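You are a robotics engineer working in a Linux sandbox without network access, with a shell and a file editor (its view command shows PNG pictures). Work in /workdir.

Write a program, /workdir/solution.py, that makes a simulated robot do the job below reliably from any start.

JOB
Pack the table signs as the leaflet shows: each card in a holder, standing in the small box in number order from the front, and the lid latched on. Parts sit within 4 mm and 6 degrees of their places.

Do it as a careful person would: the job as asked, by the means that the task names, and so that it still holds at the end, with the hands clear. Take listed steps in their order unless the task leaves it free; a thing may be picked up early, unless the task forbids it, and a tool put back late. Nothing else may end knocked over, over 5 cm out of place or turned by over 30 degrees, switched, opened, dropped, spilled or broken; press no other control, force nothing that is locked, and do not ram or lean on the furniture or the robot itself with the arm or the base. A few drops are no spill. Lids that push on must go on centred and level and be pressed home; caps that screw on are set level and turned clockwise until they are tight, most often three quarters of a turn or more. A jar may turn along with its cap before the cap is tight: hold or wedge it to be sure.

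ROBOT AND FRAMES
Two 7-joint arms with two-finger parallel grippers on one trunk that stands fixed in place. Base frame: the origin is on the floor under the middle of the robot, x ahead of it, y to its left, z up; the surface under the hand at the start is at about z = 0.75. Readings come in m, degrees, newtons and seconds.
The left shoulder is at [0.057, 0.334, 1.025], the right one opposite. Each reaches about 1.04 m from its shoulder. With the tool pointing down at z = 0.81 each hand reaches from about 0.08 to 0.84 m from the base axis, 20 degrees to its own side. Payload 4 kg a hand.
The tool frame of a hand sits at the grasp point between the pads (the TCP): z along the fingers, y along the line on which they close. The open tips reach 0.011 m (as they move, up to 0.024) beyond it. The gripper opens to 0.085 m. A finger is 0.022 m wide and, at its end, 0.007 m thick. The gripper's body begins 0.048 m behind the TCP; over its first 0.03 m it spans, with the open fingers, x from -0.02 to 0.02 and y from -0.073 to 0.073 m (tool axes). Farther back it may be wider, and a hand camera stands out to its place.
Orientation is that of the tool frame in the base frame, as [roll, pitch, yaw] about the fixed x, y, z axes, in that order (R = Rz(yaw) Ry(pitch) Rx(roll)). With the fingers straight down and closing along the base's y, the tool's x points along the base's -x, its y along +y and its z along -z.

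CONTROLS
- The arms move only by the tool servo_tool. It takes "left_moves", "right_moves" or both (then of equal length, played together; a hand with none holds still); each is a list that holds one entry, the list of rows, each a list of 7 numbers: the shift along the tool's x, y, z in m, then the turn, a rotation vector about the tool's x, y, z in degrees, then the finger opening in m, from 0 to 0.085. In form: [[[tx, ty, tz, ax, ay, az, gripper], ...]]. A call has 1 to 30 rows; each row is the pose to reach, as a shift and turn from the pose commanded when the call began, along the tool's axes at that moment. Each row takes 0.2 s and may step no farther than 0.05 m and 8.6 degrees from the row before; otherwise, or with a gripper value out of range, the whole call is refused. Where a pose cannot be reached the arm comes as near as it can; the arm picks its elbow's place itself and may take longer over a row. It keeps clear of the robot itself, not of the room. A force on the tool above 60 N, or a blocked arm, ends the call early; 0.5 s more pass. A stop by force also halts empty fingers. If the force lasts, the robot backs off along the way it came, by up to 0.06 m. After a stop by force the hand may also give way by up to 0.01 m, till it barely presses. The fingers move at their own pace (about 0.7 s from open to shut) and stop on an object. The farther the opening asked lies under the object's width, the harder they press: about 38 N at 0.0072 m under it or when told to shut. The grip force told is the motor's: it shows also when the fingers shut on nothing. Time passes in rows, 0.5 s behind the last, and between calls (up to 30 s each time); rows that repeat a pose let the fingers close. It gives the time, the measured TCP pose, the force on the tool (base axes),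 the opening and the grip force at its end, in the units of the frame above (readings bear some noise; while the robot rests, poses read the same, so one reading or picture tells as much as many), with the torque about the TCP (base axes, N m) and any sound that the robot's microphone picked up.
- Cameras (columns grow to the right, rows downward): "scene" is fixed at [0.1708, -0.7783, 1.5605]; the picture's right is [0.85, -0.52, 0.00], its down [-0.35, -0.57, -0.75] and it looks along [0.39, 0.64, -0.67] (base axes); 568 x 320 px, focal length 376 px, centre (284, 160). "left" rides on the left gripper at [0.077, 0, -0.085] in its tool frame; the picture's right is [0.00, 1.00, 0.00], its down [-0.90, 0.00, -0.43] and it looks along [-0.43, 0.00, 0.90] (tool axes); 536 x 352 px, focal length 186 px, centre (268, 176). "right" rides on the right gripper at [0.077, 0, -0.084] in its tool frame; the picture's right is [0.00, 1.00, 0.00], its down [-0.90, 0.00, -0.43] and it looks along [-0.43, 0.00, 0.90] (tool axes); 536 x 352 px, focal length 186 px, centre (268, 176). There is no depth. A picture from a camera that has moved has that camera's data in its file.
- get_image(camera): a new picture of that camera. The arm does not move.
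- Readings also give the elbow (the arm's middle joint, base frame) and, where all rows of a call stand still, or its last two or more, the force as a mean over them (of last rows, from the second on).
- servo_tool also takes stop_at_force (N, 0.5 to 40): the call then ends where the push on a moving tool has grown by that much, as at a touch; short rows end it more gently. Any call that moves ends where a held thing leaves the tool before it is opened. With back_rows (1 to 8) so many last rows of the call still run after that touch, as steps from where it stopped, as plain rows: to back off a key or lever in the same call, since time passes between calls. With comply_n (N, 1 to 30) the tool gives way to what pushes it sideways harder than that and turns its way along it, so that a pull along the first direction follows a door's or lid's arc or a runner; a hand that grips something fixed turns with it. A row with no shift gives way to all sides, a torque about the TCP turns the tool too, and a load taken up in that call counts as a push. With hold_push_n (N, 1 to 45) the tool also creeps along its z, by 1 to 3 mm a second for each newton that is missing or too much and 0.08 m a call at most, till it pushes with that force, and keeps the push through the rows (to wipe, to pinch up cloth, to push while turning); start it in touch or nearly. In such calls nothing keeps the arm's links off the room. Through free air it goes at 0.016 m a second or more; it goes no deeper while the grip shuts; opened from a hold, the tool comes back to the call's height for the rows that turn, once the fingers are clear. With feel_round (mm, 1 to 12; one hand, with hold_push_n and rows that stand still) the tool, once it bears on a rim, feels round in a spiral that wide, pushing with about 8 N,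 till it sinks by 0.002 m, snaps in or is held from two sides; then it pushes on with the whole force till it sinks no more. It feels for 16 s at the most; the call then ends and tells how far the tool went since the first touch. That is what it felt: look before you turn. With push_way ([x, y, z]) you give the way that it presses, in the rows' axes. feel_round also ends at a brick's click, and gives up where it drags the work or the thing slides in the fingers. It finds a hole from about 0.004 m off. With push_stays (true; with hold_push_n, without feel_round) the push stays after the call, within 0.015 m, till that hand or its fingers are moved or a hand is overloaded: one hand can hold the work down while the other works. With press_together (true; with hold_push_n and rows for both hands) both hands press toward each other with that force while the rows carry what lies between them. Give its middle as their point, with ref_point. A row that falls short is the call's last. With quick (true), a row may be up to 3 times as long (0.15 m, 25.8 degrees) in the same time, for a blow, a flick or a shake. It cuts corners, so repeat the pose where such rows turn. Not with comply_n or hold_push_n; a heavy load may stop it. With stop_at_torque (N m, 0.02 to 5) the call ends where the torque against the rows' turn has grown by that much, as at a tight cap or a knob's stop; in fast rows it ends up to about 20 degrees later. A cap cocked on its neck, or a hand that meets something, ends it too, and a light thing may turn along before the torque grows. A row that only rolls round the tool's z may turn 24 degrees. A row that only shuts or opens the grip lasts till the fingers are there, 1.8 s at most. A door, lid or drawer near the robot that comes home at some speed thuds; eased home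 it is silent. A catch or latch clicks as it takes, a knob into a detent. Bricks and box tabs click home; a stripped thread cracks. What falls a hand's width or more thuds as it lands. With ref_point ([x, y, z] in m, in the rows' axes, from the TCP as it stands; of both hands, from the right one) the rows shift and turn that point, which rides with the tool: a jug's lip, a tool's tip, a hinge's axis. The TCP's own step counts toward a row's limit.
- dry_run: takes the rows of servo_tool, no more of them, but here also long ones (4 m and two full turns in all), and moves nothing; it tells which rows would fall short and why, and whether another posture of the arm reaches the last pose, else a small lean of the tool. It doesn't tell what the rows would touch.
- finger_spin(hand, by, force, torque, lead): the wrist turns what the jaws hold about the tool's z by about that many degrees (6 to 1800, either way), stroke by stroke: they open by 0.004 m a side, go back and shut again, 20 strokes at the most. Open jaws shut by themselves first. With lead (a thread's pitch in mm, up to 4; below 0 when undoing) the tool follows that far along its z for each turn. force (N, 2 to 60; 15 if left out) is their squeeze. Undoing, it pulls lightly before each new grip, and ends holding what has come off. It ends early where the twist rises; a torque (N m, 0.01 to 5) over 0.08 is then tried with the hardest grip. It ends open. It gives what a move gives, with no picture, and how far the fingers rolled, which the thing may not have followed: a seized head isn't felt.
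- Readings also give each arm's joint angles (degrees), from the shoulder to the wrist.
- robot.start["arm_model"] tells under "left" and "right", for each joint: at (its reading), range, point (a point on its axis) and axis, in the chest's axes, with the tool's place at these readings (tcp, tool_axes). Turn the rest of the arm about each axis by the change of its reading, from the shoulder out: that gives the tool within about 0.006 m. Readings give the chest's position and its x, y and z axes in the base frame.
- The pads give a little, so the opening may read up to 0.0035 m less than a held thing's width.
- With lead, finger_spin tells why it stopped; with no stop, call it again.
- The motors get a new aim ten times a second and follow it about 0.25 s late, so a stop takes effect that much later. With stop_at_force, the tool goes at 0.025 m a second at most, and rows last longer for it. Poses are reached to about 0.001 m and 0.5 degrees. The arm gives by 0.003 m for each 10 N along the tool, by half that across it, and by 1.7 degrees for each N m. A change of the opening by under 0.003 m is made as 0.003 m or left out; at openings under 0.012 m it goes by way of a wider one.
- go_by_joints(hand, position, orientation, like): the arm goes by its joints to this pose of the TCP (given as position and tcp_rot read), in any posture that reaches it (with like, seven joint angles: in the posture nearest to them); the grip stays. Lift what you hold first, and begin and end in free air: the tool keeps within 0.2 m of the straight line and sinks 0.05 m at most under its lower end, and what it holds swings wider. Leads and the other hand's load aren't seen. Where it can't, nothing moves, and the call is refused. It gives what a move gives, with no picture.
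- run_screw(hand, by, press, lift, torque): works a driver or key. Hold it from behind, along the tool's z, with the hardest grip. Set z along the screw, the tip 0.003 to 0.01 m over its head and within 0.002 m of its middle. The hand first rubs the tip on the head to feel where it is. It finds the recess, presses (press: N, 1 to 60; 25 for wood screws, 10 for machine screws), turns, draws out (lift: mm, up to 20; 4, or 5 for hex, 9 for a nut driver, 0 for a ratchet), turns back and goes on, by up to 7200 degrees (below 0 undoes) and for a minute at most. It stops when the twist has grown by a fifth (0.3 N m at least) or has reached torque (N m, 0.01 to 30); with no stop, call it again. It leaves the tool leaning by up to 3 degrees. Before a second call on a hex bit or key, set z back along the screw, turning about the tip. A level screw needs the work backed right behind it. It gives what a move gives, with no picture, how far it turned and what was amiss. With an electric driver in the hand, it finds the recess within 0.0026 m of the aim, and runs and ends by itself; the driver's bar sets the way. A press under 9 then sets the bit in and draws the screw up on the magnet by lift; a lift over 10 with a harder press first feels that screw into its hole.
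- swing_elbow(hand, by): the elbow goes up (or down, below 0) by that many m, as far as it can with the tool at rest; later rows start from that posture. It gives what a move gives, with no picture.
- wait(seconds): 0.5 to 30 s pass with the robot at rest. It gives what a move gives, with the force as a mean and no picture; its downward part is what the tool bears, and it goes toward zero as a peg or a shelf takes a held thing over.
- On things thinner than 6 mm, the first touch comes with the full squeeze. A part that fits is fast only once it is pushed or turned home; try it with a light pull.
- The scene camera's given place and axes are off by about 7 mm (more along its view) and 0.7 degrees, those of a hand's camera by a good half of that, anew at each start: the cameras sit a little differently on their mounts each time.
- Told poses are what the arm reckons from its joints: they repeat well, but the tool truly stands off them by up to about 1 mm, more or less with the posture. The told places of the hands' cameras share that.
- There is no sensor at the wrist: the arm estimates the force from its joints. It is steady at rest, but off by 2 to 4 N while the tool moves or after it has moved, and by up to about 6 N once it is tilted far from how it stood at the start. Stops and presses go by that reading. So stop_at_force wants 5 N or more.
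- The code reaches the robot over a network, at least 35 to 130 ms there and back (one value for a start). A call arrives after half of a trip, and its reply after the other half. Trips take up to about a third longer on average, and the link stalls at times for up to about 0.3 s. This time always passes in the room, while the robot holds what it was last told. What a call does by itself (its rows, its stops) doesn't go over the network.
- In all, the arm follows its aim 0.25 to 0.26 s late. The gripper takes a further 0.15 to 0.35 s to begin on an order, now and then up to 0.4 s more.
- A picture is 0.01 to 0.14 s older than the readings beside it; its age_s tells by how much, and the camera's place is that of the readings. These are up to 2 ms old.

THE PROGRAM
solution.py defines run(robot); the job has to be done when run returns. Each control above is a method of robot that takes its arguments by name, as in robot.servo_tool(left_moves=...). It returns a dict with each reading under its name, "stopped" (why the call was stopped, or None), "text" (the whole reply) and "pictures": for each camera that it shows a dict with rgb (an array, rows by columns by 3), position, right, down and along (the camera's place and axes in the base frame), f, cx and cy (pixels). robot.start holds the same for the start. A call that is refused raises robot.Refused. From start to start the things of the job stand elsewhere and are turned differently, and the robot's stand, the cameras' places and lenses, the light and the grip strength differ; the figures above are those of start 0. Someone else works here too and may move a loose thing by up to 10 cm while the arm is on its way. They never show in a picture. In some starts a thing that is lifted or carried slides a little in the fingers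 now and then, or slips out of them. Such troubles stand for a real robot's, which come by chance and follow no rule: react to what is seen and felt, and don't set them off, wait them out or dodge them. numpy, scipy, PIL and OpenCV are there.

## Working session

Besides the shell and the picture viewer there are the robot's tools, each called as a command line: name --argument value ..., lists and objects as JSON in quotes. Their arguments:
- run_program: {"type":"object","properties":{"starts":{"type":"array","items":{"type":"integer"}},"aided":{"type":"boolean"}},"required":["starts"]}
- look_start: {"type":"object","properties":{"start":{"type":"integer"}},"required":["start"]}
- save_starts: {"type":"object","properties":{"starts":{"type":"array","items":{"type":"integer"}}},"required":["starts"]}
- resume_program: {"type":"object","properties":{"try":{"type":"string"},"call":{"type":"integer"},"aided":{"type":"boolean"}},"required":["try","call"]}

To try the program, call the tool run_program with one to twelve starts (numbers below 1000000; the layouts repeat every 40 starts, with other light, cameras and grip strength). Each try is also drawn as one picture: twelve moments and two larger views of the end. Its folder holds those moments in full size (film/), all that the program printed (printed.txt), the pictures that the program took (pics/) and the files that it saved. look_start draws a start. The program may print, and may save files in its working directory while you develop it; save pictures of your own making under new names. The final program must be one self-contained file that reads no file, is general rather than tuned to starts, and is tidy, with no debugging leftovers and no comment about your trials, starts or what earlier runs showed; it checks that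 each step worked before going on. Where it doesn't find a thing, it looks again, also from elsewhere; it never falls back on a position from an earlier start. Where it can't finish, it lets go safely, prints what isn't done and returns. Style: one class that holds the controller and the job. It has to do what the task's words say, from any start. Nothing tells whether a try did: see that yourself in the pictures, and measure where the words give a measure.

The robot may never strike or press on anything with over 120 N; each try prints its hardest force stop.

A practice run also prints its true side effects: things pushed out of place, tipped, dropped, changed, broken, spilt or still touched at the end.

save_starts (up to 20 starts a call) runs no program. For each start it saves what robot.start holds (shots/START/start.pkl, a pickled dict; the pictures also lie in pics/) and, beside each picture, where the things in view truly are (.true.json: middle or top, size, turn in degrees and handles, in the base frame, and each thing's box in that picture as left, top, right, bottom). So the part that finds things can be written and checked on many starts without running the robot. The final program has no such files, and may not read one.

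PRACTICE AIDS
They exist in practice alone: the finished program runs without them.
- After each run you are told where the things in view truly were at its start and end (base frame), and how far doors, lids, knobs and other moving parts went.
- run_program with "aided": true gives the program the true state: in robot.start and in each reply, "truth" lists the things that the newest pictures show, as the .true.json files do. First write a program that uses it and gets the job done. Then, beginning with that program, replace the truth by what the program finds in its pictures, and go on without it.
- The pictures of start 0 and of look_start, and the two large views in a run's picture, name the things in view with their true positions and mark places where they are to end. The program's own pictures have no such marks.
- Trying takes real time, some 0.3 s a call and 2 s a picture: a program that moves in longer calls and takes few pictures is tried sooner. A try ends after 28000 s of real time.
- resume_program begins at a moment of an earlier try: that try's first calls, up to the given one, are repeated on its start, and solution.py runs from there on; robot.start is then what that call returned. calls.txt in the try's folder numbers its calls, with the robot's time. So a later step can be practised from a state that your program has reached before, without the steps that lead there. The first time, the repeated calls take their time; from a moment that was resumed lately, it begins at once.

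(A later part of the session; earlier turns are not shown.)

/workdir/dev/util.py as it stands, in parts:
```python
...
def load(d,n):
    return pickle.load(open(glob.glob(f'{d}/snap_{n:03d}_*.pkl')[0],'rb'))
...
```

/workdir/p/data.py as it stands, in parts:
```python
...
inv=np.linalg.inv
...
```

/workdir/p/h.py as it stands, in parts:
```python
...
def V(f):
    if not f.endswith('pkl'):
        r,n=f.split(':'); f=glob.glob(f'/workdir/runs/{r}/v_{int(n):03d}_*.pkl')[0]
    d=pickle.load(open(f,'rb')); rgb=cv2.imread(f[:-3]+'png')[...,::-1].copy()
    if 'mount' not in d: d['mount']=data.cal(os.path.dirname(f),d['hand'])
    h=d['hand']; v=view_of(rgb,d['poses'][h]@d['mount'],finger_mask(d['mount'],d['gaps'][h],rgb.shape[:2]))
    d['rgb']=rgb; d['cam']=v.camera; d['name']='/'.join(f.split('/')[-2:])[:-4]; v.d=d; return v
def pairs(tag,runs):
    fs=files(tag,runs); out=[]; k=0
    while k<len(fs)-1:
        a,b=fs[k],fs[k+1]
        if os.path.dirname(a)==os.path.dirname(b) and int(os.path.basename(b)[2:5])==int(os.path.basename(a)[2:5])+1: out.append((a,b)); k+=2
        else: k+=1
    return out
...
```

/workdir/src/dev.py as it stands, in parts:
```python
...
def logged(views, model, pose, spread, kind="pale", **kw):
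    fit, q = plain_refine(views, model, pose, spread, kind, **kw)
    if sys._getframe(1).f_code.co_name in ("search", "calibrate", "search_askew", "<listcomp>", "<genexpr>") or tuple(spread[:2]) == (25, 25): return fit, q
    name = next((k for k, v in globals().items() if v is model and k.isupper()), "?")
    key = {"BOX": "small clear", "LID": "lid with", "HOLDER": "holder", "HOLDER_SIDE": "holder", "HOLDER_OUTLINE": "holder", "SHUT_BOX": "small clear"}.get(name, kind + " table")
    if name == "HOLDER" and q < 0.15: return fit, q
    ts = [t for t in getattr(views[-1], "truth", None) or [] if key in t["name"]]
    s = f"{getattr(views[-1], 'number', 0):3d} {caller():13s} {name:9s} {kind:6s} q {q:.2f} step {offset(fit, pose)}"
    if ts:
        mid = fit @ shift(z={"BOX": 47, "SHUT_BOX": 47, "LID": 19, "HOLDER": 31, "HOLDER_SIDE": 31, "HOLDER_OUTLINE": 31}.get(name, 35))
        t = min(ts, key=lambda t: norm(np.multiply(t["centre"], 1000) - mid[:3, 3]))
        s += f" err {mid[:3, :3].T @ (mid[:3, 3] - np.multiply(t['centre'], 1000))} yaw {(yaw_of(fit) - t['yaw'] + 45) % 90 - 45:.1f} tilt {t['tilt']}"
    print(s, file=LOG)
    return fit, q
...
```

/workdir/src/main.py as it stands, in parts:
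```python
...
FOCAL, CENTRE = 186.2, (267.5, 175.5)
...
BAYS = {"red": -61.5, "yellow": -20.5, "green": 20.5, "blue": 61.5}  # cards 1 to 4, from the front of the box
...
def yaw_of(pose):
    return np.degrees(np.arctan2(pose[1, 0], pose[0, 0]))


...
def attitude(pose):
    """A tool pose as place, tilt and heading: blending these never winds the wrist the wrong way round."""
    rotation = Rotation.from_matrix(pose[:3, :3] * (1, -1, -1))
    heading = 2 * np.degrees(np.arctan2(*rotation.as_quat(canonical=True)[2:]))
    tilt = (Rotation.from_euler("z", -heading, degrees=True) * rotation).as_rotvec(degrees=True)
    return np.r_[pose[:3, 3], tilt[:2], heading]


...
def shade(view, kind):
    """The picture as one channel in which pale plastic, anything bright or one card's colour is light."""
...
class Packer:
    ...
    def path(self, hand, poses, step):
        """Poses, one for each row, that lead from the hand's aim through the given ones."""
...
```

View /workdir/runs/073_start125/film.png

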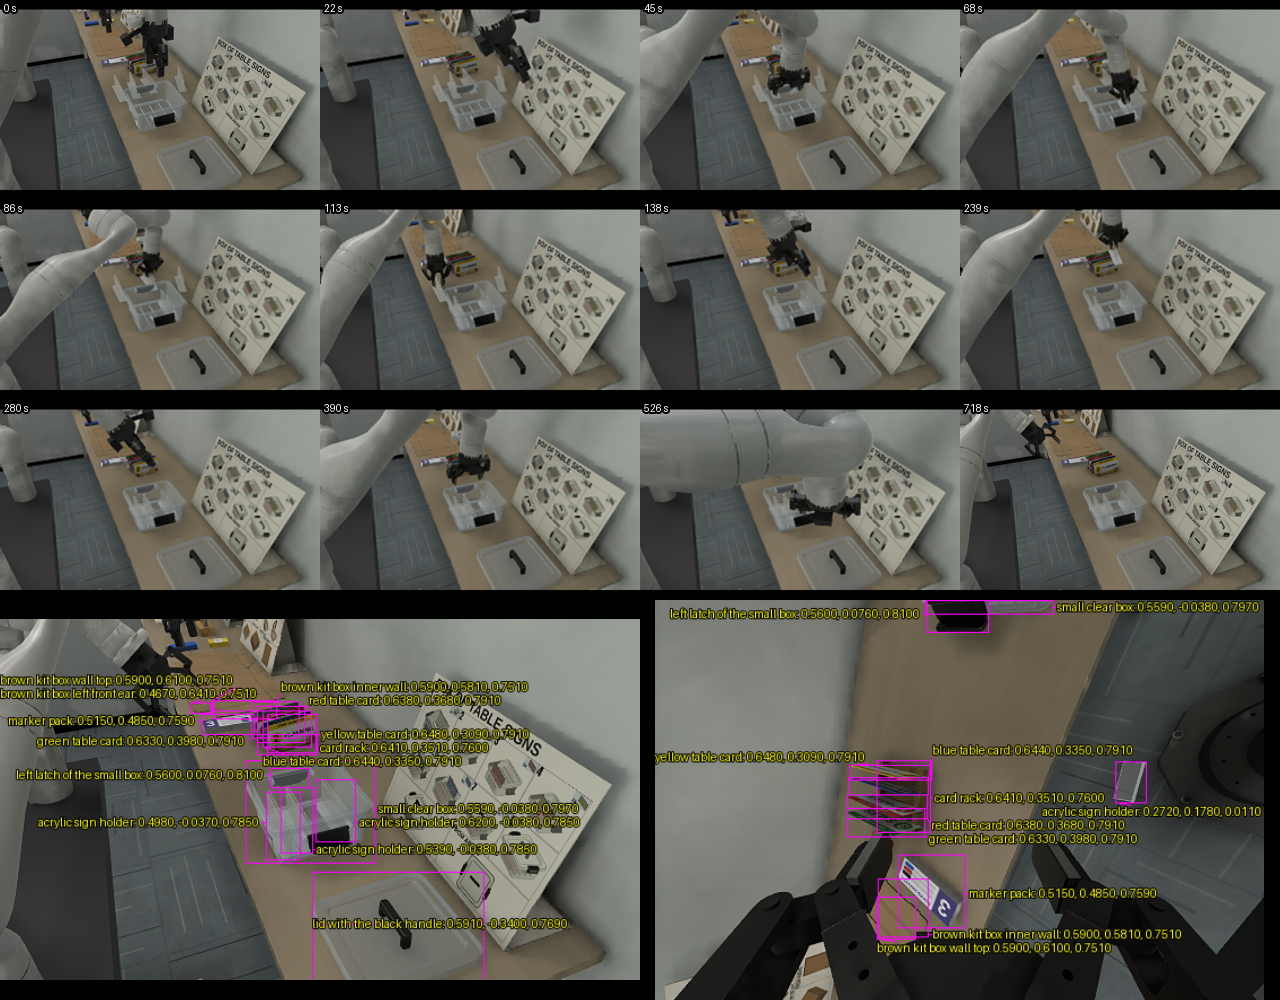

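```bash
cd /workdir; cat p/drops.py; cd p; python drops.py 2>&1 | tail -50 | cut -c1-200
```

```text
import glob,re,pickle,sys,os
import numpy as np
sys.path.insert(0,'/workdir/src')
from main import *
seen=set()
for f in sorted(glob.glob('/workdir/runs/0[3-9]*/printed.txt')):
    d=os.path.dirname(f); L=open(f).read().split('\n')
    ps=None
    for i,l in enumerate(L):
        if 'lost what it held' in l or 'held thing left' in l:
            m=re.search(r'call (\d+)',L[i+1] if i+1<len(L) else '')
            if not m: continue
            call=int(m.group(1))
            J=[x for x in open(d+'/joints.txt')] if os.path.exists(d+'/joints.txt') else []
            who=[x.split()[1] for x in J if x.split()[0].isdigit() and call-3<=int(x.split()[0])<=call]
            if ps is None: ps=[pickle.load(open(p,'rb')) for p in sorted(glob.glob(d+'/v_*.pkl'))]
            after=[p for p in ps if p['call']>call][:6]
            odd={}
            for p in after:
                for t in p['truth'] or []:
                    if p['box'] is None: continue
                    rel=(inv(p['box'])@np.r_[np.multiply(t['centre'],1000),1])[:3].round().astype(int).tolist()
                    if 'table card' in t['name'] and (t['tilt']>9 or not 38<rel[2]<45): odd[t['name'][:5]]=(rel,t['tilt'])
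                    if 'holder' in t['name'] and t['tilt']>3: odd['holder']=(rel,t['tilt'])
            print(os.path.basename(d),call,who,odd)
034_start40 25 [] {}
034_start40 226 [] {}
034_start40 258 [] {'blue ': ([16, 242, 1], 90)}
035_start87 185 ['approach', 'grasp', 'take_card', 'measure_card'] {'blue ': ([77, 295, 1], 90)}
035_start89 48 ['grasp', 'take_holder', 'glide', 'fill_bay'] {'holder': ([63, -2, 40], 20)}
035_start89 88 ['survey', 'park', 'glide', 'fill_bay'] {'holder': ([85, 227, 11], 104)}
039_start86 85 ['grasp', 'take_holder', 'glide', 'glide'] {}
039_start86 86 ['take_holder', 'glide', 'glide', 'survey'] {}
039_start86 109 ['grasp', 'take_holder', 'glide', 'enter_bay'] {}
039_start94 63 ['grasp', 'take_holder', 'glide', 'enter_bay'] {}
046_start101 185 ['approach', 'grasp', 'take_card', 'measure_card'] {'green': ([-24, 334, 1], 90)}
046_start102 220 ['release', 'release', 'park', 'measure_card'] {'blue ': ([-86, 252, 1], 90)}
046_start109 104 ['take_card', 'approach', 'grasp', 'take_card'] {'red t': ([-34, 409, 48], 8)}
051_start2 144 ['pick_up', 'pick_up', 'approach', 'approach'] {'holder': ([-41, 182, 11], 104)}
051_start2 186 ['pick_up', 'pick_up', 'approach', 'approach'] {'holder': ([-6, -2, 15], 104)}
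051_start2 206 ['pick_up', 'pick_up', 'approach', 'approach'] {'holder': ([2, -1, 17], 100)}
051_start7 48 ['approach', 'grasp', 'pick_up', 'put_aside'] {}
061_start16 145 ['take_card', 'approach', 'grasp', 'take_card'] {'red t': ([9, 466, 47], 32)}
061_start8 134 ['grasp', 'lift_holder', 'glide', 'enter_bay'] {}
061_start8 156 ['lift_holder', 'grasp', 'lift_holder', 'glide'] {}
061_start8 157 ['grasp', 'lift_holder', 'glide', 'survey'] {}
061_start8 184 ['grasp', 'lift_holder', 'glide', 'enter_bay'] {}
061_start8 319 ['measure_card', 'measure_card', 'park', 'insert_card'] {'red t': ([-51, 160, 1], 90)}
061_start8 444 ['take_card', 'approach', 'grasp', 'take_card'] {}
067_start20 114 ['measure_card', 'measure_card', 'park', 'insert_card'] {'red t': ([-52, 173, 1], 90)}
067_start25 55 ['enter_bay', 'enter_bay', 'enter_bay', 'set_down'] {}
073_start120 178 ['approach', 'grasp', 'take_card', 'measure_card'] {'green': ([14, 388, 53], 20)}
073_start125 70 ['grasp', 'lift_holder', 'glide', 'enter_bay'] {'holder': ([-289, 213, -739], 104)}
073_start126 70 ['grasp', 'lift_holder', 'glide', 'enter_bay'] {}
073_start126 180 ['take_card', 'approach', 'grasp', 'take_card'] {}
073_start128 50 ['lift_holder', 'glide', 'enter_bay', 'enter_bay'] {'holder': ([-106, 144, 43], 102)}
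073_start130 70 ['grasp', 'lift_holder', 'glide', 'enter_bay'] {}
073_start130 135 ['approach', 'grasp', 'take_card', 'measure_card'] {'red t': ([-55, 229, 1], 90)}
```

```bash
cd /workdir/p; /usr/bin/time -v python s11.py 073_start128:18 2>&1 | egrep -v "^\s+(Page|Swaps|File|Socket|Signals|Average|Vol|Invol|Major|Minor)" | cut -c1-300
```

```text
bash: line 281: /usr/bin/time: No such file or directory
```

```bash
cd /workdir/p; cat >> s11.py <<'E'
import resource; print('maxrss MB',resource.getrusage(resource.RUSAGE_SELF).ru_maxrss/1024)
E
time python s11.py 073_start128:18 2>&1 | cut -c1-300
```

```text
073_start128:18 ['blue'] {(-157, 246, 31): 0, (62, 1, 35): 0, (-107, 144, 43): 102, (200, 189, 31): 0} lane [-32.8 218.2]
   -> ['[199. 189.  31.] tilt 0', '[-158.  247.   31.] tilt 0', '[-108.  145.   41.] tilt 104'] ['blue'] missing 0 26
   rescue [-108.  145.   41.] tilt 104 left [-99.6 161.6  85.9  14.2  11.7 -37.5] grip [-21.2  32.7   2.5 -90.   -0.   15. ] spot [ 643.    48.3  799.7   14.2  -14.7 -104. ]
    1
maxrss MB 619.921875
real	0m29.486s
user	0m29.966s
sys	0m0.732s
```

```bash
cd /workdir/runs; for s in 121 122; do echo == $s; cat 073_start$s/printed.txt | cut -c1-200; grep -n "call" 073_start$s/log.txt | grep -v "set_down\|shut \|insert_card" | cut -c1-200; done; echo == 131; cat 073_start131/printed.txt | cut -c1-200; tail -45 073_start131/log.txt | cut -c1-180
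```

```text
== 121
  (call 8, picture 0)
The signs are packed and the lid is latched.
t 521.2 calls 297 pictures 79
1:SURVEY call 8 t 21.1 picture 1
127:    call 281 t 490.6 shut_latches ['heard: click, click'] stopped in row 2 (left hand): the force on the tool passed its limit a
== 122
  (call 9, picture 0)
Trouble: the holder has been moved.
  (call 67, picture 18)
Trouble: the blue card has been moved.
  (call 194, picture 56)
  askew 0.56 [-161, 358, 40] 6 true [([-159, 357, 41], 6)] call 208 picture 62
  rescue [-160.4  358.    36.1] [-5.6 -0.1  5.1] right [456.8 291.2 824.1  -5.8 -25.    6.4] call 208 picture 62
The signs are packed and the lid is latched.
t 591.5 calls 323 pictures 91
1:SURVEY call 9 t 21.6 picture 1
29:SURVEY call 67 t 110.4 picture 19
97:SURVEY call 194 t 337.2 picture 57
134:    call 302 t 556.8 shut_latches ['heard: click'] 
135:    call 307 t 561.9 shut_latches ['heard: click'] stopped in row 2 (right hand): the force on the tool passed its limit 
== 131
  (call 8, picture 0)
Trouble: the holder has been moved.
  (call 88, picture 23)
  (call 122, picture 33)
  MISS release left [-7.8  2.4 15.7 -1.  -3.2 -0.5] [599.9 132.6 968.2  -0.1  -9.5 -89.7] [  6.  41. -20.  67.   7.  72.  66.] call 198
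  (call 343, picture 95)
The signs are packed and the lid is latched.
t 700.2 calls 397 pictures 107
 73 card_seated   CARD_TOP  blue   q 0.71 step [-0.4  0.8  0.4  0.   0.3 -0.3] err [1.5 0.2 0.9] yaw -0.4 tilt 0
 73 latch_raised  BOX       pale   q 0.76 step [ 0.   0.1  0.5  0.   0.  -0. ] err [-0.1  1.3  0.5] yaw 0.3 tilt 0
 74 see_latch     BOX       pale   q 0.51 step [0.1 0.  0.  0.  0.  0. ] err [-0.1  2.5  0.5] yaw 0.2 tilt 0
 74 latch left 154 true [157.8]
 76 latch_raised  BOX       pale   q 0.74 step [ 0.2  0.1  0.7  0.   0.  -0. ] err [0.4 0.7 0.7] yaw 0.2 tilt 0
 77 see_latch     BOX       pale   q 0.54 step [-0.  0.  0.  0.  0. -0.] err [0.1 1.5 0.7] yaw 0.3 tilt 0
 77 latch left 66 true [65.2]
 79 latch_raised  BOX       pale   q 0.61 step [ 0.  -0.   0.1  0.   0.   0. ] err [-0.  -0.6  0.1] yaw 0.2 tilt 0
 80 see_latch     BOX       pale   q 0.57 step [-0.   0.   0.   0.   0.   0.1] err [-0.9 -2.4  0.1] yaw 0.4 tilt 0
 80 latch right 158 true [157.7]
 82 latch_raised  BOX       pale   q 0.65 step [-0.  -0.  -0.8  0.   0.   0.1] err [-0.6 -0.5 -0.8] yaw 0.5 tilt 0
 83 see_latch     BOX       pale   q 0.63 step [ 0. -0.  0.  0.  0. -0.] err [-0.9 -1.2 -0.8] yaw 0.2 tilt 0
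 83 latch right 64 true [65.5]
 85 lid_seated    LID       pale   q 0.40 step [ -2.5  -3.4 -10.7  -3.4  -1.5  -0.1] err [292.6 -22.7  63.5] yaw -10.1 tilt 0
 86 take_lid      LID       pale   q 0.77 step [ 0.1  0.  -1.   0.   0.  -0. ] err [-2.1  0.3 -1. ] yaw 0.4 tilt 0
    shut right 15.7 call 304
 87 put_lid_on    BOX       pale   q 0.62 step [ 0.   0.1 -0.4  0.   0.  -0.1] err [-0.5 -1.5 -0.4] yaw 0.3 tilt 0
 87 put_lid_on    LID       pale   q 0.57 step [ 1.1 -0.2 -1.3 -0.  -0.2 -0.2] err [-0.7 -0.5 -2.4] yaw 0.4 tilt 0
    call 310 t 561.8 set_down [] stopped in row 9 (right hand): the force on the tool changed by as muc
    set down [ 0.4  0.3 -0.3  0.   0.1 -0.1]
 89 lid_seated    LID       pale   q 0.57 step [-0.  -0.1 -1.2 -0.1  0.7 -0.2] err [-0.1  0.7  0.8] yaw 0.3 tilt 0
 89 lid_seated    LID       pale   q 0.57 step [-0.1 -0.1 -1.1 -0.2  0.8  0. ] err [-0.2  0.8  0.9] yaw 0.4 tilt 0
 90 see_latch     SHUT_BOX  pale   q 0.67 step [-0.  0.  0.  0.  0. -0.] err [-1.2 -1.8  0. ] yaw 0.4 tilt 0
 90 latch right 62 true [65.5]
 91 see_latch     SHUT_BOX  pale   q 0.54 step [ 0.  -0.   0.   0.   0.   0.2] err [0.4 1.7 0. ] yaw -0.1 tilt 0
 91 latch left 74 true [65.3]
    call 330 t 588.9 shut_latches ['heard: click'] 
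    call 331 t 589.9 shut_latches ['heard: click'] 
 93 lid_seated    LID       pale   q 0.55 step [-0.9  0.  -0.4 -0.6  2.   2. ] err [-0.2  0.3  1.5] yaw 1.5 tilt 0
 94 see_latch     SHUT_BOX  pale   q 0.64 step [-0.  0.  0.  0.  0.  0.] err [ 0.2 -2.7  0. ] yaw 1.2 tilt 0
 94 latch right -6 true [-0.0]
 95 see_latch     SHUT_BOX  pale   q 0.54 step [ 0.1  0.   0.   0.   0.  -0. ] err [1.4 0.9 0. ] yaw 1.4 tilt 0
 95 latch left 18 true [-0.0]
SURVEY call 343 t 610.7 picture 96
 99 survey        EDGE      bright q 1.11 step [49.4  0.   0.   0.   0.  -0.1]
101 lid_seated    LID       pale   q 0.57 step [-1.  -0.3  0.3 -0.7  2.4  2. ] err [-0.2  0.2  2.3] yaw 1.4 tilt 0
102 see_latch     SHUT_BOX  pale   q 0.66 step [-0.   0.1  0.   0.   0.   0. ] err [ 0.1 -2.8  0. ] yaw 1.1 tilt 0
102 latch right -6 true [-0.0]
103 see_latch     SHUT_BOX  pale   q 0.55 step [-0.  0.  0.  0.  0. -0.] err [2.  0.4 0. ] yaw 1.4 tilt 0
103 latch left 20 true [-0.0]
105 lid_seated    LID       pale   q 0.56 step [-0.2  0.1 -0.9 -0.2  0.8  0.4] err [-0.5  0.7  1.1] yaw 0.1 tilt 0
106 see_latch     SHUT_BOX  pale   q 0.65 step [-0.  0.  0.  0.  0. -0.] err [-0.9  0.1  0. ] yaw 0.6 tilt 0
106 latch right 4 true [0.0]
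107 see_latch     SHUT_BOX  pale   q 0.55 step [0.  0.1 0.  0.  0.  0.1] err [0.4 3.2 0. ] yaw 0.1 tilt 0
107 latch left 0 true [-0.0]
```

```bash
cd /workdir/runs; cat 073_start120/printed.txt | cut -c1-200; grep -n "measure_card\|insert_card\|card_seated\|shut " 073_start120/log.txt | sed -n 5,90p | cut -c1-180
```

```text
  (call 8, picture 0)
The yellow card met the edge of its holder.
The yellow card met the edge of its holder.
  thud measure_card call 178
Trouble: the left hand lost what it held.
  (call 178, picture 48)
  askew 0.38 [14, 389, 55] 20 true [([14, 389, 53], 20)] call 192 picture 54
  rescue [ 13.8 390.5  51.5] [20.2  0.6 -9.9] left [484.1 295.  855.   20.2   0.6 -10. ] call 192 picture 54
The blue card met the edge of its holder.
The signs are packed and the lid is latched.
t 601.1 calls 334 pictures 93
55: 26 card_seated   BOX       pale   q 0.71 step [-0.  -0.1  0.7  0.   0.  -0.1] err [ 0.4 -0.8  0.7] yaw -0.1 tilt 0
56: 26 card_seated   CARD_TOP  red    q 0.01 step [ -1.3  -1.1 -10.4  -0.   -1.5  -0.5] err [-417.    61.8    3.1] yaw 10.7 tilt 3
59:    shut left 1.5 call 110
60: 29 measure_card  ?         red    q 0.84 step [ 1.7  0.   1.4  0.  -0.2 -0. ] err [-5.2 -0.  12.5] yaw 0.0 tilt 0
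61: 29 measure_card  CARD_FACE red    q 0.84 step [ 0.1  0.7 -0.5  0.  -0.1  0. ] err [ 0.6  0.8 -1.4] yaw 0.0 tilt 0
62: 30 insert_card   BOX       pale   q 0.77 step [ 0.3 -0.1 -0.6  0.   0.   0. ] err [-1.2  0.5 -0.6] yaw 0.0 tilt 0
63: 31 insert_card   BOX       pale   q 0.69 step [ 0.6 -0.3 -1.   0.   0.  -0. ] err [-0.7  0.6 -1. ] yaw -0.1 tilt 0
64: 33 card_seated   BOX       pale   q 0.78 step [ 0.  -0.  -0.3  0.   0.   0. ] err [-0.8  1.  -0.3] yaw -0.1 tilt 0
65: 33 card_seated   CARD_TOP  red    q 0.69 step [ 0.1 -0.8  0.  -0.  -0.9  0.1] err [ 0.8  0.1 -0.4] yaw -0.7 tilt 0
66: 33 card_seated   BOX       pale   q 0.78 step [ 0.1 -0.  -0.3  0.   0.   0. ] err [-0.8  0.9 -0.3] yaw -0.1 tilt 0
67: 33 card_seated   CARD_TOP  yellow q 0.01 step [ 6.  -2.1 20.   0.   8.  -1.6] err [-346.1   10.3  -27.1] yaw 10.6 tilt 0
70:    shut left 1.5 call 133
71: 36 measure_card  ?         yellow q 0.82 step [ 1.5  0.   0.8 -0.  -0.1 -0. ] err [-4.  -0.2 12.6] yaw -0.1 tilt 0
72: 36 measure_card  CARD_FACE yellow q 0.83 step [-0.1  0.1 -0.1 -0.   0.  -0. ] err [ 1.5  0.3 -0.4] yaw -0.1 tilt 0
73: 37 insert_card   BOX       pale   q 0.74 step [ 0.4 -0.2 -0.9  0.   0.  -0.1] err [-1.1  1.4 -0.9] yaw -0.1 tilt 0
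74: 38 insert_card   BOX       pale   q 0.76 step [ 0.4 -0.1 -0.6  0.   0.  -0.1] err [-0.5  1.  -0.6] yaw -0.3 tilt 0
75:    call 143 t 242.8 insert_card [] stopped in row 9 (left hand): the force on the tool changed by as much
76: 39 measure_card  ?         yellow q 0.78 step [ -0.4   0.   10.1   0.  -13.9  -0. ] err [-5.3  0.2 11.6] yaw -0.3 tilt 14
77: 39 measure_card  CARD_FACE yellow q 0.78 step [ 0.1  0.5 -0.4  0.  -0.  -0. ] err [ 1.7  0.2 -0.6] yaw -0.3 tilt 14
78: 40 insert_card   BOX       pale   q 0.77 step [ 0.1 -0.1 -0.5  0.   0.  -0. ] err [-0.9  1.4 -0.5] yaw -0.2 tilt 0
79: 41 insert_card   BOX       pale   q 0.77 step [ 0.4 -0.3 -0.8  0.   0.  -0.2] err [-0.6  0.9 -0.8] yaw -0.2 tilt 0
80:    call 153 t 264.5 insert_card [] stopped in row 9 (left hand): the force on the tool changed by as much
81: 42 measure_card  ?         yellow q 0.80 step [-1.5  0.   5.3  0.  -8.8  0. ] err [-0.1 -0.2  0.2] yaw -0.4 tilt 9
82: 42 measure_card  CARD_FACE yellow q 0.80 step [ 0.1  0.4 -0.3 -0.   0.   0. ] err [ 0.7  0.6 -0.6] yaw -0.2 tilt 9
83: 43 insert_card   BOX       pale   q 0.80 step [ 0.  0.  0.  0.  0. -0.] err [-0.7 -0.   0. ] yaw -0.1 tilt 0
84: 44 insert_card   BOX       pale   q 0.78 step [ 0.  -0.1 -0.2  0.   0.  -0. ] err [-1.1  0.1 -0.2] yaw -0.1 tilt 0
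85: 46 card_seated   BOX       pale   q 0.76 step [ 0.2  0.1 -0.7  0.   0.   0. ] err [-0.6  0.  -0.7] yaw -0.1 tilt 0
86: 46 card_seated   CARD_TOP  yellow q 0.56 step [ 0.7  0.6 -6.  -0.   0.5 -0.3] err [-0.4  0.9 -6.6] yaw -0.1 tilt 0
87: 46 card_seated   BOX       pale   q 0.76 step [ 0.1  0.  -0.7  0.   0.   0. ] err [-0.6  0.  -0.7] yaw -0.1 tilt 0
88: 46 card_seated   CARD_TOP  green  q 0.00 step [ 1.9  0.8 -0.4 -0.   2.9  0.2] err [-440.1   -1.7  -21.6] yaw 11.9 tilt 0
91:    shut left 1.5 call 176
92:    call 178 t 309.0 measure_card ['heard: thud'] stopped in row 5 (left hand): the held thing left the tool; the comman
95: 54 card_seated   BOX       pale   q 0.70 step [0.  0.1 0.4 0.  0.  0.1] err [-0.3 -1.   0.4] yaw -0.0 tilt 0
96: 54 card_seated   CARD_TOP  green  q 0.01 step [ 3.2  4.  14.1  0.   2.1  1.2] err [-382.8    4.6   -9.9] yaw 13.0 tilt 20
98:    shut left 1.5 call 197
99: 55 measure_card  ?         green  q 0.85 step [ 0.9  0.   3.9 -0.   0.5 -0. ] err [-54.4  -0.8  -1.9] yaw 0.1 tilt 1
100: 55 measure_card  CARD_FACE green  q 0.85 step [-0.1  1.1 -0.7  0.  -0.  -0. ] err [ 1.   1.8 -1.8] yaw 0.1 tilt 1
101: 56 insert_card   BOX       pale   q 0.72 step [-0.   0.1 -0.4  0.   0.   0. ] err [-1.   0.1 -0.4] yaw -0.1 tilt 0
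102: 57 insert_card   BOX       pale   q 0.79 step [ 0.   0.4 -0.5  0.   0.   0. ] err [-0.8  0.5 -0.5] yaw -0.3 tilt 0
103: 59 card_seated   BOX       pale   q 0.74 step [ 0.   0.  -0.5  0.   0.   0. ] err [-1.3  0.4 -0.5] yaw -0.1 tilt 0
104: 59 card_seated   CARD_TOP  green  q 0.60 step [-0.7 -1.2 -5.9 -0.   0.9  0.1] err [-0.6  0.4 -6.4] yaw -0.3 tilt 0
105: 61 card_seated   BOX       pale   q 0.75 step [ 0.  -0.1 -0.1  0.   0.   0. ] err [-0.8  0.  -0.1] yaw -0.0 tilt 0
106: 61 card_seated   CARD_TOP  blue   q 0.06 step [ 2.5 -1.7 -2.7  0.  -5.6 -0.3] err [-382.8  -59.5   36.3] yaw 11.6 tilt 6
109:    shut left 1.5 call 227
110: 64 measure_card  ?         blue   q 0.80 step [ 1.3  0.   0.5 -0.   0.1  0. ] err [-4.   0.6 12. ] yaw 0.1 tilt 0
111: 64 measure_card  CARD_FACE blue   q 0.84 step [ 0.1  1.7 -1.3  0.   0.   0. ] err [ 1.3  1.1 -1.4] yaw 0.2 tilt 0
112: 65 insert_card   BOX       pale   q 0.68 step [-0.4 -0.4 -1.8  0.   0.   0. ] err [-0.8  0.6 -1.8] yaw 0.0 tilt 0
113: 66 insert_card   BOX       pale   q 0.67 step [-0.3 -0.3 -0.9  0.   0.  -0. ] err [-1.1 -0.  -0.9] yaw 0.2 tilt 0
114:    call 237 t 434.4 insert_card [] stopped in row 7 (left hand): the force on the tool changed by as much
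115: 67 measure_card  ?         blue   q 0.77 step [-0.3  0.   3.4 -0.  -5.7 -0. ] err [-5.4  0.4 10. ] yaw -0.0 tilt 6
116: 67 measure_card  CARD_FACE blue   q 0.82 step [ 0.5  2.7 -2.3 -0.  -0.2  0. ] err [ 1.3  2.3 -2.2] yaw 0.0 tilt 6
117: 68 insert_card   BOX       pale   q 0.62 step [-0.2  0.1 -1.3  0.   0.  -0.2] err [-1.1  0.4 -1.3] yaw -0.0 tilt 0
118: 69 insert_card   BOX       pale   q 0.65 step [-0.3 -0.1 -0.6  0.   0.  -0. ] err [-1.   0.1 -0.6] yaw -0.0 tilt 0
119: 71 card_seated   BOX       pale   q 0.75 step [ 0.1 -0.  -0.8  0.   0.  -0. ] err [-0.8  0.1 -0.8] yaw -0.2 tilt 0
120: 71 card_seated   CARD_TOP  blue   q 0.67 step [ 1.3  1.  -0.2  0.   0.8 -0.3] err [-0.1  1.4 -1. ] yaw -0.5 tilt 0
135:    shut right 15.6 call 293
```

```bash
cd /workdir/runs; grep -c "met the edge" 0[3-7]*/printed.txt | grep -v ":0"; echo; grep -h "insert_card   BOX" 0[3-7]*/log.txt | wc -l; cd ..; python - <<'E'
import sys; sys.path.insert(0,'p')
from h import *
ims=[]
for k in (38,41,44,66,69):
    v=V(f'073_start120:{k}')
    hand=v.d['hand']; card=v.d['poses'][hand]@v.d['held'][hand]
    ts=[t for t in v.d['truth'] if 'holder' in t['name']]
    t=min(ts,key=lambda t:norm(np.multiply(t['centre'][:2],1000)-card[:2,3]))
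    tc=min([t for t in v.d['truth'] if 'table card' in t['name']],key=lambda t:norm(np.multiply(t['centre'],1000)-(card@(0,0,35,1))[:3]))
    print(k,hand,(card@(0,0,35,1))[:3],yaw_of(card),'holder',t['centre'],t['yaw'],'card',tc['centre'],tc['yaw'], attitude(inv(v.d['held'][hand])))
    ims.append(cv2.resize(v.d['rgb'][60:300,130:406,::-1],None,fx=2,fy=2,interpolation=cv2.INTER_CUBIC))
cv2.imwrite('v/a.png',np.vstack([np.hstack(ims[:2]),np.hstack(ims[2:4])]))
E
```

```text
046_start104/printed.txt:1
046_start109/printed.txt:3
073_start120/printed.txt:3

399
38 left [519.8 -85.2 863.8] -87.8522096029212 holder [0.52, -0.086, 0.785] -88.0 card [0.52, -0.083, 0.859] -88.0 [-13.3   0.1  71.1  -0.1 -10.   -0. ]
41 left [519.2 -84.6 864. ] -87.78965642800166 holder [0.52, -0.086, 0.785] -88.0 card [0.52, -0.081, 0.858] -88.0 [-20.4   0.1  79.9  -0.1 -23.8  -0.1]
44 left [519.3 -84.  864.9] -87.93347028735771 holder [0.52, -0.086, 0.785] -88.0 card [0.52, -0.082, 0.865] -88.0 [-24.    0.1  84.5  -0.1 -32.6  -0.1]
66 left [602.1 -82.4 863.2] -87.8070561175158 holder [0.602, -0.084, 0.785] -88.0 card [0.603, -0.081, 0.859] -88.0 [-13.    0.   72.5  -0.  -10.   -0.1]
69 left [601.2 -82.4 863.4] -88.22467935895827 holder [0.602, -0.084, 0.785] -88.0 card [0.602, -0.081, 0.866] -88.0 [-15.2   0.   77.9   0.  -15.4  -0.1]
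```

View /workdir/v/a.png

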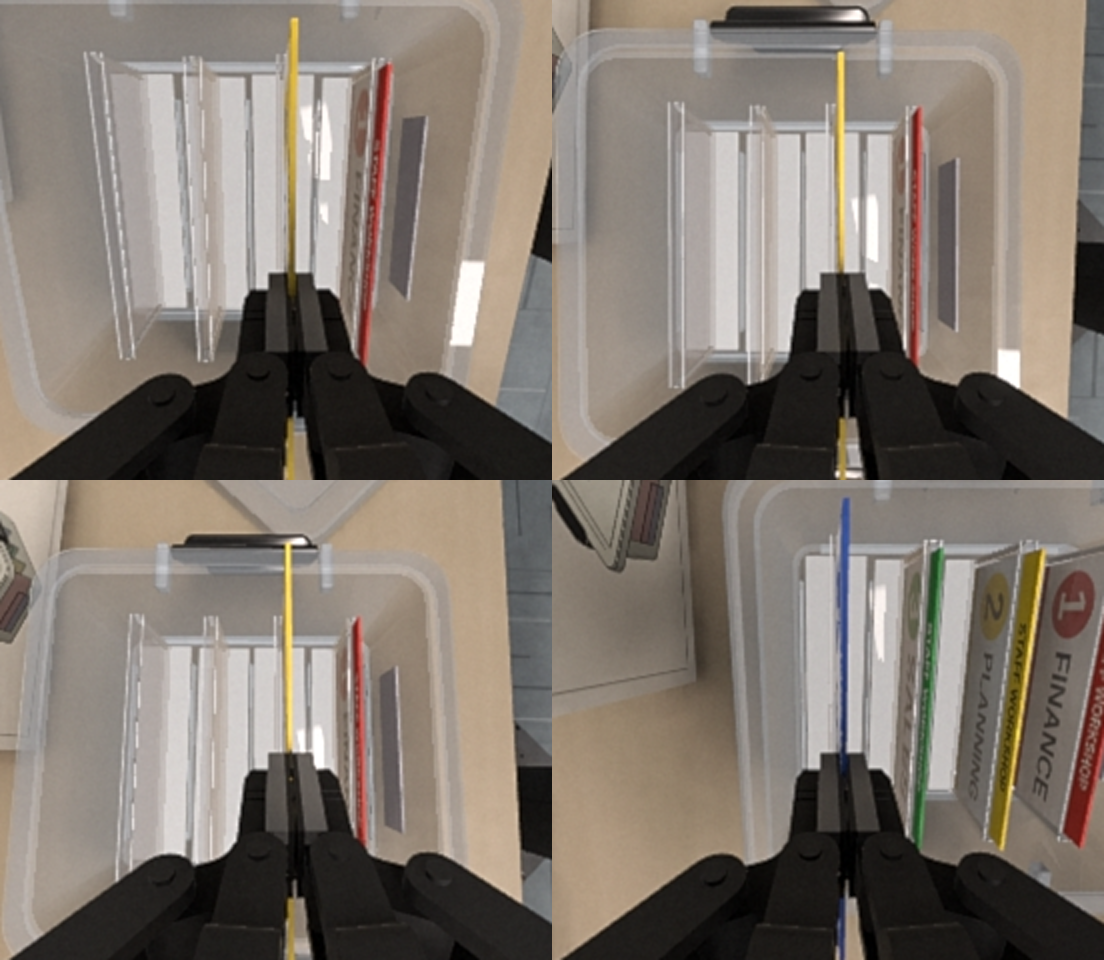

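```bash
cd /workdir; cat > p/i1.py <<'E'
from h import *
rows=[]
for run in sys.argv[1:]:
  for a,b in pairs('insert_card',run):
    d=pickle.load(open(b,'rb')); n=int(os.path.basename(b)[2:5])
    nx=glob.glob(os.path.dirname(b)+f'/v_{n+1:03d}_*.pkl')
    if not nx: continue
    box=pickle.load(open(nx[0],'rb'))['box']
    hand=d['hand']
    if hand not in d['held']: continue
    card=d['poses'][hand]@d['held'][hand]
    C=lambda t:np.multiply(t['centre'],1000)
    ts=[t for t in d['truth'] if 'holder' in t['name']]
    if not ts: continue
    t=min(ts,key=lambda t:norm(C(t)[:2]-card[:2,3]))
    tc=min([t for t in d['truth'] if 'table card' in t['name']],key=lambda t:norm(C(t)-(card@(0,0,35,1))[:3]))
    col=tc['name'].split()[0]
    slot=box@d['slots'][col]
    tb=[t for t in d['truth'] if 'small clear' in t['name']][0]
    R=card[:3,:3]
    ec=R.T@(C(tc)-(card@(0,0,35,1))[:3]); es=R.T@(C(t)-(slot@(0,0,31,1))[:3]); eb=R.T@(C(tb)-(box@(0,0,47,1))[:3])
    if norm(es[:2])>10: continue
    rows.append((hand=='left',*ec,*es,*eb,ec[0]-es[0],ec[1]-es[1],list(BAYS).index(col),'measure' in nx[0]))
    if 'measure' in nx[0] or abs(ec[0]-es[0])>3: print(b.split('/')[-2:],hand,col,'card',ec,'slot',es,'box',eb,'HIT' if 'measure' in nx[0] else '')
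r=np.array(rows,float)
for h in (1,0):
    q=r[r[:,0]==h]; print('left' if h else 'right',len(q)); print(' mean',q.mean(0)[1:]); print(' std ',q.std(0)[1:])
E
cd p; python i1.py 046 061 067 07
```

```text
['046_start104', 'v_031_insert_card.pkl'] left red card [ 0.4 -0.6  0.9] slot [-2.1  0.2  0.8] box [-0.7 -0.6  0.8] HIT
['046_start109', 'v_039_insert_card.pkl'] left red card [ 0.8 -0.7  0.3] slot [1.4 0.4 0.7] box [ 0.6 -0.3  0.7] HIT
['046_start109', 'v_042_insert_card.pkl'] left red card [ 0.3 -0.2  0.2] slot [-0.1 -0.6  0.4] box [ 0.  -0.2  0.4] HIT
['046_start109', 'v_045_insert_card.pkl'] left red card [ 1.3 -0.5 -0.2] slot [0.4 0.2 0.3] box [ 0.4 -0.4  0.3] HIT
['073_start120', 'v_031_insert_card.pkl'] left red card [-1.2  0.8  1.6] slot [1.9 0.8 1. ] box [0.6 0.7 1. ] 
['073_start120', 'v_038_insert_card.pkl'] left yellow card [-2.2  0.2 -4.8] slot [0.6 0.1 0.6] box [1.  0.5 0.6] HIT
['073_start120', 'v_041_insert_card.pkl'] left yellow card [-3.6  0.9 -6. ] slot [0.5 0.3 0.8] box [0.9 0.6 0.8] HIT
['073_start120', 'v_057_insert_card.pkl'] left green card [-1.7  0.9  1.9] slot [1.4 1.  0.5] box [0.5 0.8 0.5] 
['073_start120', 'v_066_insert_card.pkl'] left blue card [-1.3  0.9 -4.2] slot [1.4 0.6 0.9] box [-0.   1.1  0.9] HIT
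left 96
 mean [ 0.1 -0.1  0.7  0.5  0.1  0.2  0.2  0.2  0.2 -0.3 -0.2  1.3  0.1]
 std  [1.  0.6 1.3 0.8 0.6 0.6 0.6 0.6 0.6 1.2 0.5 1.1 0.3]
right 34
 mean [-0.4 -0.1 -0.3 -0.3 -0.4  0.4  0.1 -0.5  0.4 -0.   0.2  1.9  0. ]
 std  [1.  0.4 1.1 0.8 0.4 0.7 0.7 0.4 0.7 1.1 0.4 1.1 0. ]
```

```bash
cd /workdir/runs; cat 046_start109/printed.txt | cut -c1-200; grep -n "measure_card\|insert_card\|card_seated\|shut " 046_start109/log.txt | sed -n 5,40p | cut -c1-180; cd ..; cat > p/i2.py <<'E'
from h import *
def corner(v):
    d=v.d; hand=d['hand']; card=d['poses'][hand]@d['held'][hand]
    C=lambda t:np.multiply(t['centre'],1000)
    tc=min([t for t in d['truth'] if 'table card' in t['name']],key=lambda t:norm(C(t)-(card@(0,0,35,1))[:3]))
    col=tc['name'].split()[0]
    ec=card[:3,:3].T@(C(tc)-(card@(0,0,35,1))[:3])
    # far top corner, predicted and seen
    rel=inv(v.camera)@card
    px=lambda p:CENTRE+FOCAL*(rel@np.r_[p,1])[:2]/(rel@np.r_[p,1])[2]
    ends=[px((x,0,z)) for x in (-70,70) for z in (0,70)]
    e=min(ends,key=lambda p:p[1])
    s=shade(v,col)[:,int(e[0])-5:int(e[0])+6].max(1)
    r=int(e[1]); seg=s[max(r-30,0):r+40]; top=np.percentile(seg,85)
    k=np.argmax(seg>0.5*top)+max(r-30,0)
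    return col,ec,tc['tilt'],e,k-e[1],top
for run in sys.argv[1:]:
  for a,b in pairs('insert_card',run):
    v=V(b)
    if v.d['hand'] not in v.d['held']: continue
    col,ec,tilt,e,k,top=corner(v)
    if abs(k)>2.5 or abs(ec[2])>3 or tilt>1: print(v.d['name'],v.d['hand'],col,ec,tilt,e,round(k,1),round(top,2))
E
cd p; python i2.py 046 073
```

```text
Trouble: the left hand lost what it held.
  (call 104, picture 28)
The red card met the edge of its holder.
The red card met the edge of its holder.
The red card met the edge of its holder.
Trouble: the right hand did not get a proper grip.
  (call 286, picture 84)
  (call 352, picture 100)
The signs are packed and the lid is latched.
t 681.7 calls 406 pictures 112
51: 38 insert_card   BOX       pale   q 0.82 step [ 0.  -0.  -0.2  0.   0.   0. ] err [ 0.3  0.5 -0.2] yaw -0.3 tilt 0
52: 39 insert_card   BOX       pale   q 0.76 step [ 0.3 -0.2 -0.7  0.   0.  -0.1] err [ 0.3  0.6 -0.7] yaw -0.2 tilt 0
53:    call 135 t 230.8 insert_card [] stopped in row 15 (left hand): the force on the tool changed by as muc
54: 40 measure_card  CARD_FACE red    q 0.82 step [-0.3 -0.8  0.6 -0.   0.   0. ] err [-0.1 -0.6 -0.1] yaw 0.1 tilt 1
55: 41 insert_card   BOX       pale   q 0.83 step [ 0.1 -0.  -0.2  0.   0.   0.1] err [ 0.   0.7 -0.2] yaw -0.3 tilt 0
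56: 42 insert_card   BOX       pale   q 0.78 step [ 0.2 -0.1 -0.4  0.   0.  -0. ] err [ 0.2  0.  -0.4] yaw -0.3 tilt 0
57:    call 145 t 252.8 insert_card [] stopped in row 15 (left hand): the force on the tool changed by as muc
58: 43 measure_card  CARD_FACE red    q 0.82 step [ 0.2 -0.4 -0.4 -0.  -0.2  0. ] err [-0.5  0.6  0.1] yaw -0.2 tilt 1
59: 44 insert_card   BOX       pale   q 0.82 step [ 0.3  0.1 -0.7  0.   0.  -0. ] err [-0.   0.6 -0.7] yaw -0.3 tilt 0
60: 45 insert_card   BOX       pale   q 0.77 step [ 0.1 -0.1 -0.3  0.   0.  -0. ] err [ 0.4  0.4 -0.3] yaw -0.3 tilt 0
61:    call 155 t 274.5 insert_card [] stopped in row 14 (left hand): the force on the tool changed by as muc
62: 46 measure_card  CARD_FACE red    q 0.84 step [-0.8 -0.6 -3.5  0.   1.   0. ] err [-0.7  0.5 -0.1] yaw 0.0 tilt 1
63: 47 insert_card   BOX       pale   q 0.82 step [ 0.3 -0.2 -0.7  0.   0.  -0. ] err [-0.2  0.8 -0.7] yaw -0.1 tilt 0
64: 48 insert_card   BOX       pale   q 0.79 step [ 0.2 -0.1 -0.5  0.   0.   0.1] err [ 0.1  0.3 -0.5] yaw -0.2 tilt 0
65: 50 card_seated   BOX       pale   q 0.78 step [-0.1 -0.1 -0.5  0.   0.  -0.1] err [-0.1  0.4 -0.5] yaw -0.1 tilt 0
66: 50 card_seated   CARD_TOP  red    q 0.70 step [-0.1 -0.9 -0.3 -0.   0.4  0.3] err [ 1.2 -0.2 -0.8] yaw 0.5 tilt 0
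67: 50 card_seated   CARD_TOP  yellow q 0.00 step [ 4.2 -0.6 20.  -0.   5.2 -0.3] err [-345.2  -40.8   -9.8] yaw 13.2 tilt 0
70: 53 measure_card  CARD_FACE yellow q 0.80 step [-0.3 -2.2  1.2  0.  -0.2  0. ] err [-0.6 -2.2  1.2] yaw 0.1 tilt 0
71: 54 insert_card   BOX       pale   q 0.85 step [ 0.3 -0.  -0.7  0.   0.  -0.1] err [ 0.2  0.6 -0.7] yaw -0.2 tilt 0
72: 55 insert_card   BOX       pale   q 0.83 step [-0.1 -0.1 -0.5  0.   0.  -0. ] err [ 0.3  0.4 -0.5] yaw -0.1 tilt 0
73: 57 card_seated   BOX       pale   q 0.80 step [-0.  -0.1 -0.3  0.   0.  -0. ] err [ 0.1  0.4 -0.3] yaw 0.1 tilt 0
74: 57 card_seated   CARD_TOP  yellow q 0.64 step [-0.5  0.1 -4.3  0.   0.2 -0.1] err [ 0.1  0.5 -4.7] yaw 0.5 tilt 0
75: 57 card_seated   CARD_TOP  green  q 0.01 step [-0.7 -1.6 15.2 -0.  -0.9  1.5] err [-442.9  -43.2   24.1] yaw 15.7 tilt 0
78: 60 measure_card  CARD_FACE green  q 0.92 step [-0.3  0.4 -0.4 -0.  -0.   0. ] err [-0.2  0.8 -1. ] yaw -0.2 tilt 0
79: 61 insert_card   BOX       pale   q 0.75 step [ 0.  -0.1 -0.7  0.   0.  -0. ] err [-0.2  0.6 -0.7] yaw 0.1 tilt 0
80: 62 insert_card   BOX       pale   q 0.89 step [-0.2 -0.1 -0.5  0.   0.   0.1] err [-0.3  0.8 -0.5] yaw 0.2 tilt 0
81: 64 card_seated   BOX       pale   q 0.79 step [-0.  -0.1 -0.3  0.   0.  -0. ] err [ 0.   0.5 -0.3] yaw -0.1 tilt 0
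82: 64 card_seated   CARD_TOP  green  q 0.66 step [-1.1 -0.3 -2.6  0.   0.2  0.3] err [ 0.6  0.1 -2.9] yaw 0.3 tilt 0
83: 64 card_seated   CARD_TOP  blue   q 0.05 step [ -3.6  -2.3 -12.1   0.   -0.7   0.5] err [-386.9 -114.4   -5.8] yaw 13.7 tilt 0
86: 67 measure_card  CARD_FACE blue   q 0.87 step [ 0.7  0.2 -0.4 -0.  -0.2 -0. ] err [-0.5  0.6 -0.6] yaw 0.1 tilt 0
87: 68 insert_card   BOX       pale   q 0.78 step [-0.2 -0.1 -0.5  0.   0.   0.1] err [-0.   0.3 -0.5] yaw 0.1 tilt 0
88: 69 insert_card   BOX       pale   q 0.65 step [-0.  -0.1 -0.5  0.   0.  -0.1] err [-0.2  0.4 -0.5] yaw 0.0 tilt 0
89: 71 card_seated   BOX       pale   q 0.79 step [-0.  -0.2 -0.5  0.   0.   0. ] err [ 0.2  0.5 -0.5] yaw 0.0 tilt 0
90: 71 card_seated   CARD_TOP  blue   q 0.73 step [ 1.   0.2 -0.7  0.  -0.9  0.1] err [ 1.3 -0.2 -1.2] yaw 0.4 tilt 0
046_start100/v_031_insert_card left red [ 1.  -0.8  1.6] 0 [260.3  58. ] -3.0 0.18
046_start100/v_038_insert_card left yellow [ 1.2 -1.5  1.8] 1 [261.7  59.3] -3.3 0.17
046_start100/v_045_insert_card left green [ 1.3 -1.7  1. ] 0 [262.3  61.8] -2.8 0.17
046_start101/v_066_insert_card right green [0.1 0.3 0.3] 0 [264.6 -41.2] 41.2 0.21
046_start105/v_052_insert_card left green [ 0.7 -0.4  1.8] 0 [274.3  57.3] -3.3 0.21
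046_start107/v_031_insert_card left red [-1.1 -0.   0.9] 0 [263.3  67. ] 3.0 0.23
046_start107/v_038_insert_card left yellow [-1.3  0.6  0.7] 0 [263.3  63.7] 3.3 0.24
046_start110/v_038_insert_card left yellow [ 0.  -0.1  0.9] 0 [265.6  56.4] -4.4 0.21
046_start110/v_045_insert_card left green [-0.2  0.4  2.5] 0 [265.2  53.8] -2.8 0.2
073_start120/v_031_insert_card left red [-1.2  0.8  1.6] 0 [277.4  58.8] 5.2 0.22
073_start120/v_038_insert_card left yellow [-2.2  0.2 -4.8] 2 [277.9  59.4] 9.6 0.2
073_start120/v_041_insert_card left yellow [-3.6  0.9 -6. ] 3 [274.8  73.3] 12.7 0.16
073_start120/v_044_insert_card left yellow [-2.   0.8  0.1] 0 [273.6  87.5] 4.5 0.14
073_start120/v_057_insert_card left green [-1.7  0.9  1.9] 0 [280.  -85.6] 85.6 0.22
073_start120/v_066_insert_card left blue [-1.3  0.9 -4.2] 2 [277.4  61.1] 7.9 0.23
073_start121/v_053_insert_card right blue [-0.5 -0.4 -1.3] 0 [269.2  60.2] 2.8 0.17
073_start122/v_065_insert_card right blue [-0.6 -0.2 -0.3] 0 [259.4  10.1] 2.9 0.21
073_start123/v_045_insert_card left yellow [-0.9  0.7  0.8] 0 [260.8  62.2] 2.8 0.24
073_start126/v_046_insert_card left yellow [-1.2  0.1 -2.4] 1 [265.   74.5] 3.5 0.16
073_start127/v_038_insert_card left yellow [-0.8  0.6 -0.2] 0 [267.9  66.9] 4.1 0.19
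073_start127/v_045_insert_card left green [-1.5  0.4  0.4] 0 [267.   67.9] 3.1 0.21
073_start130/v_048_insert_card right red [-0.6  0.4  0.1] 0 [269.2 -71.4] 71.4 0.22
```

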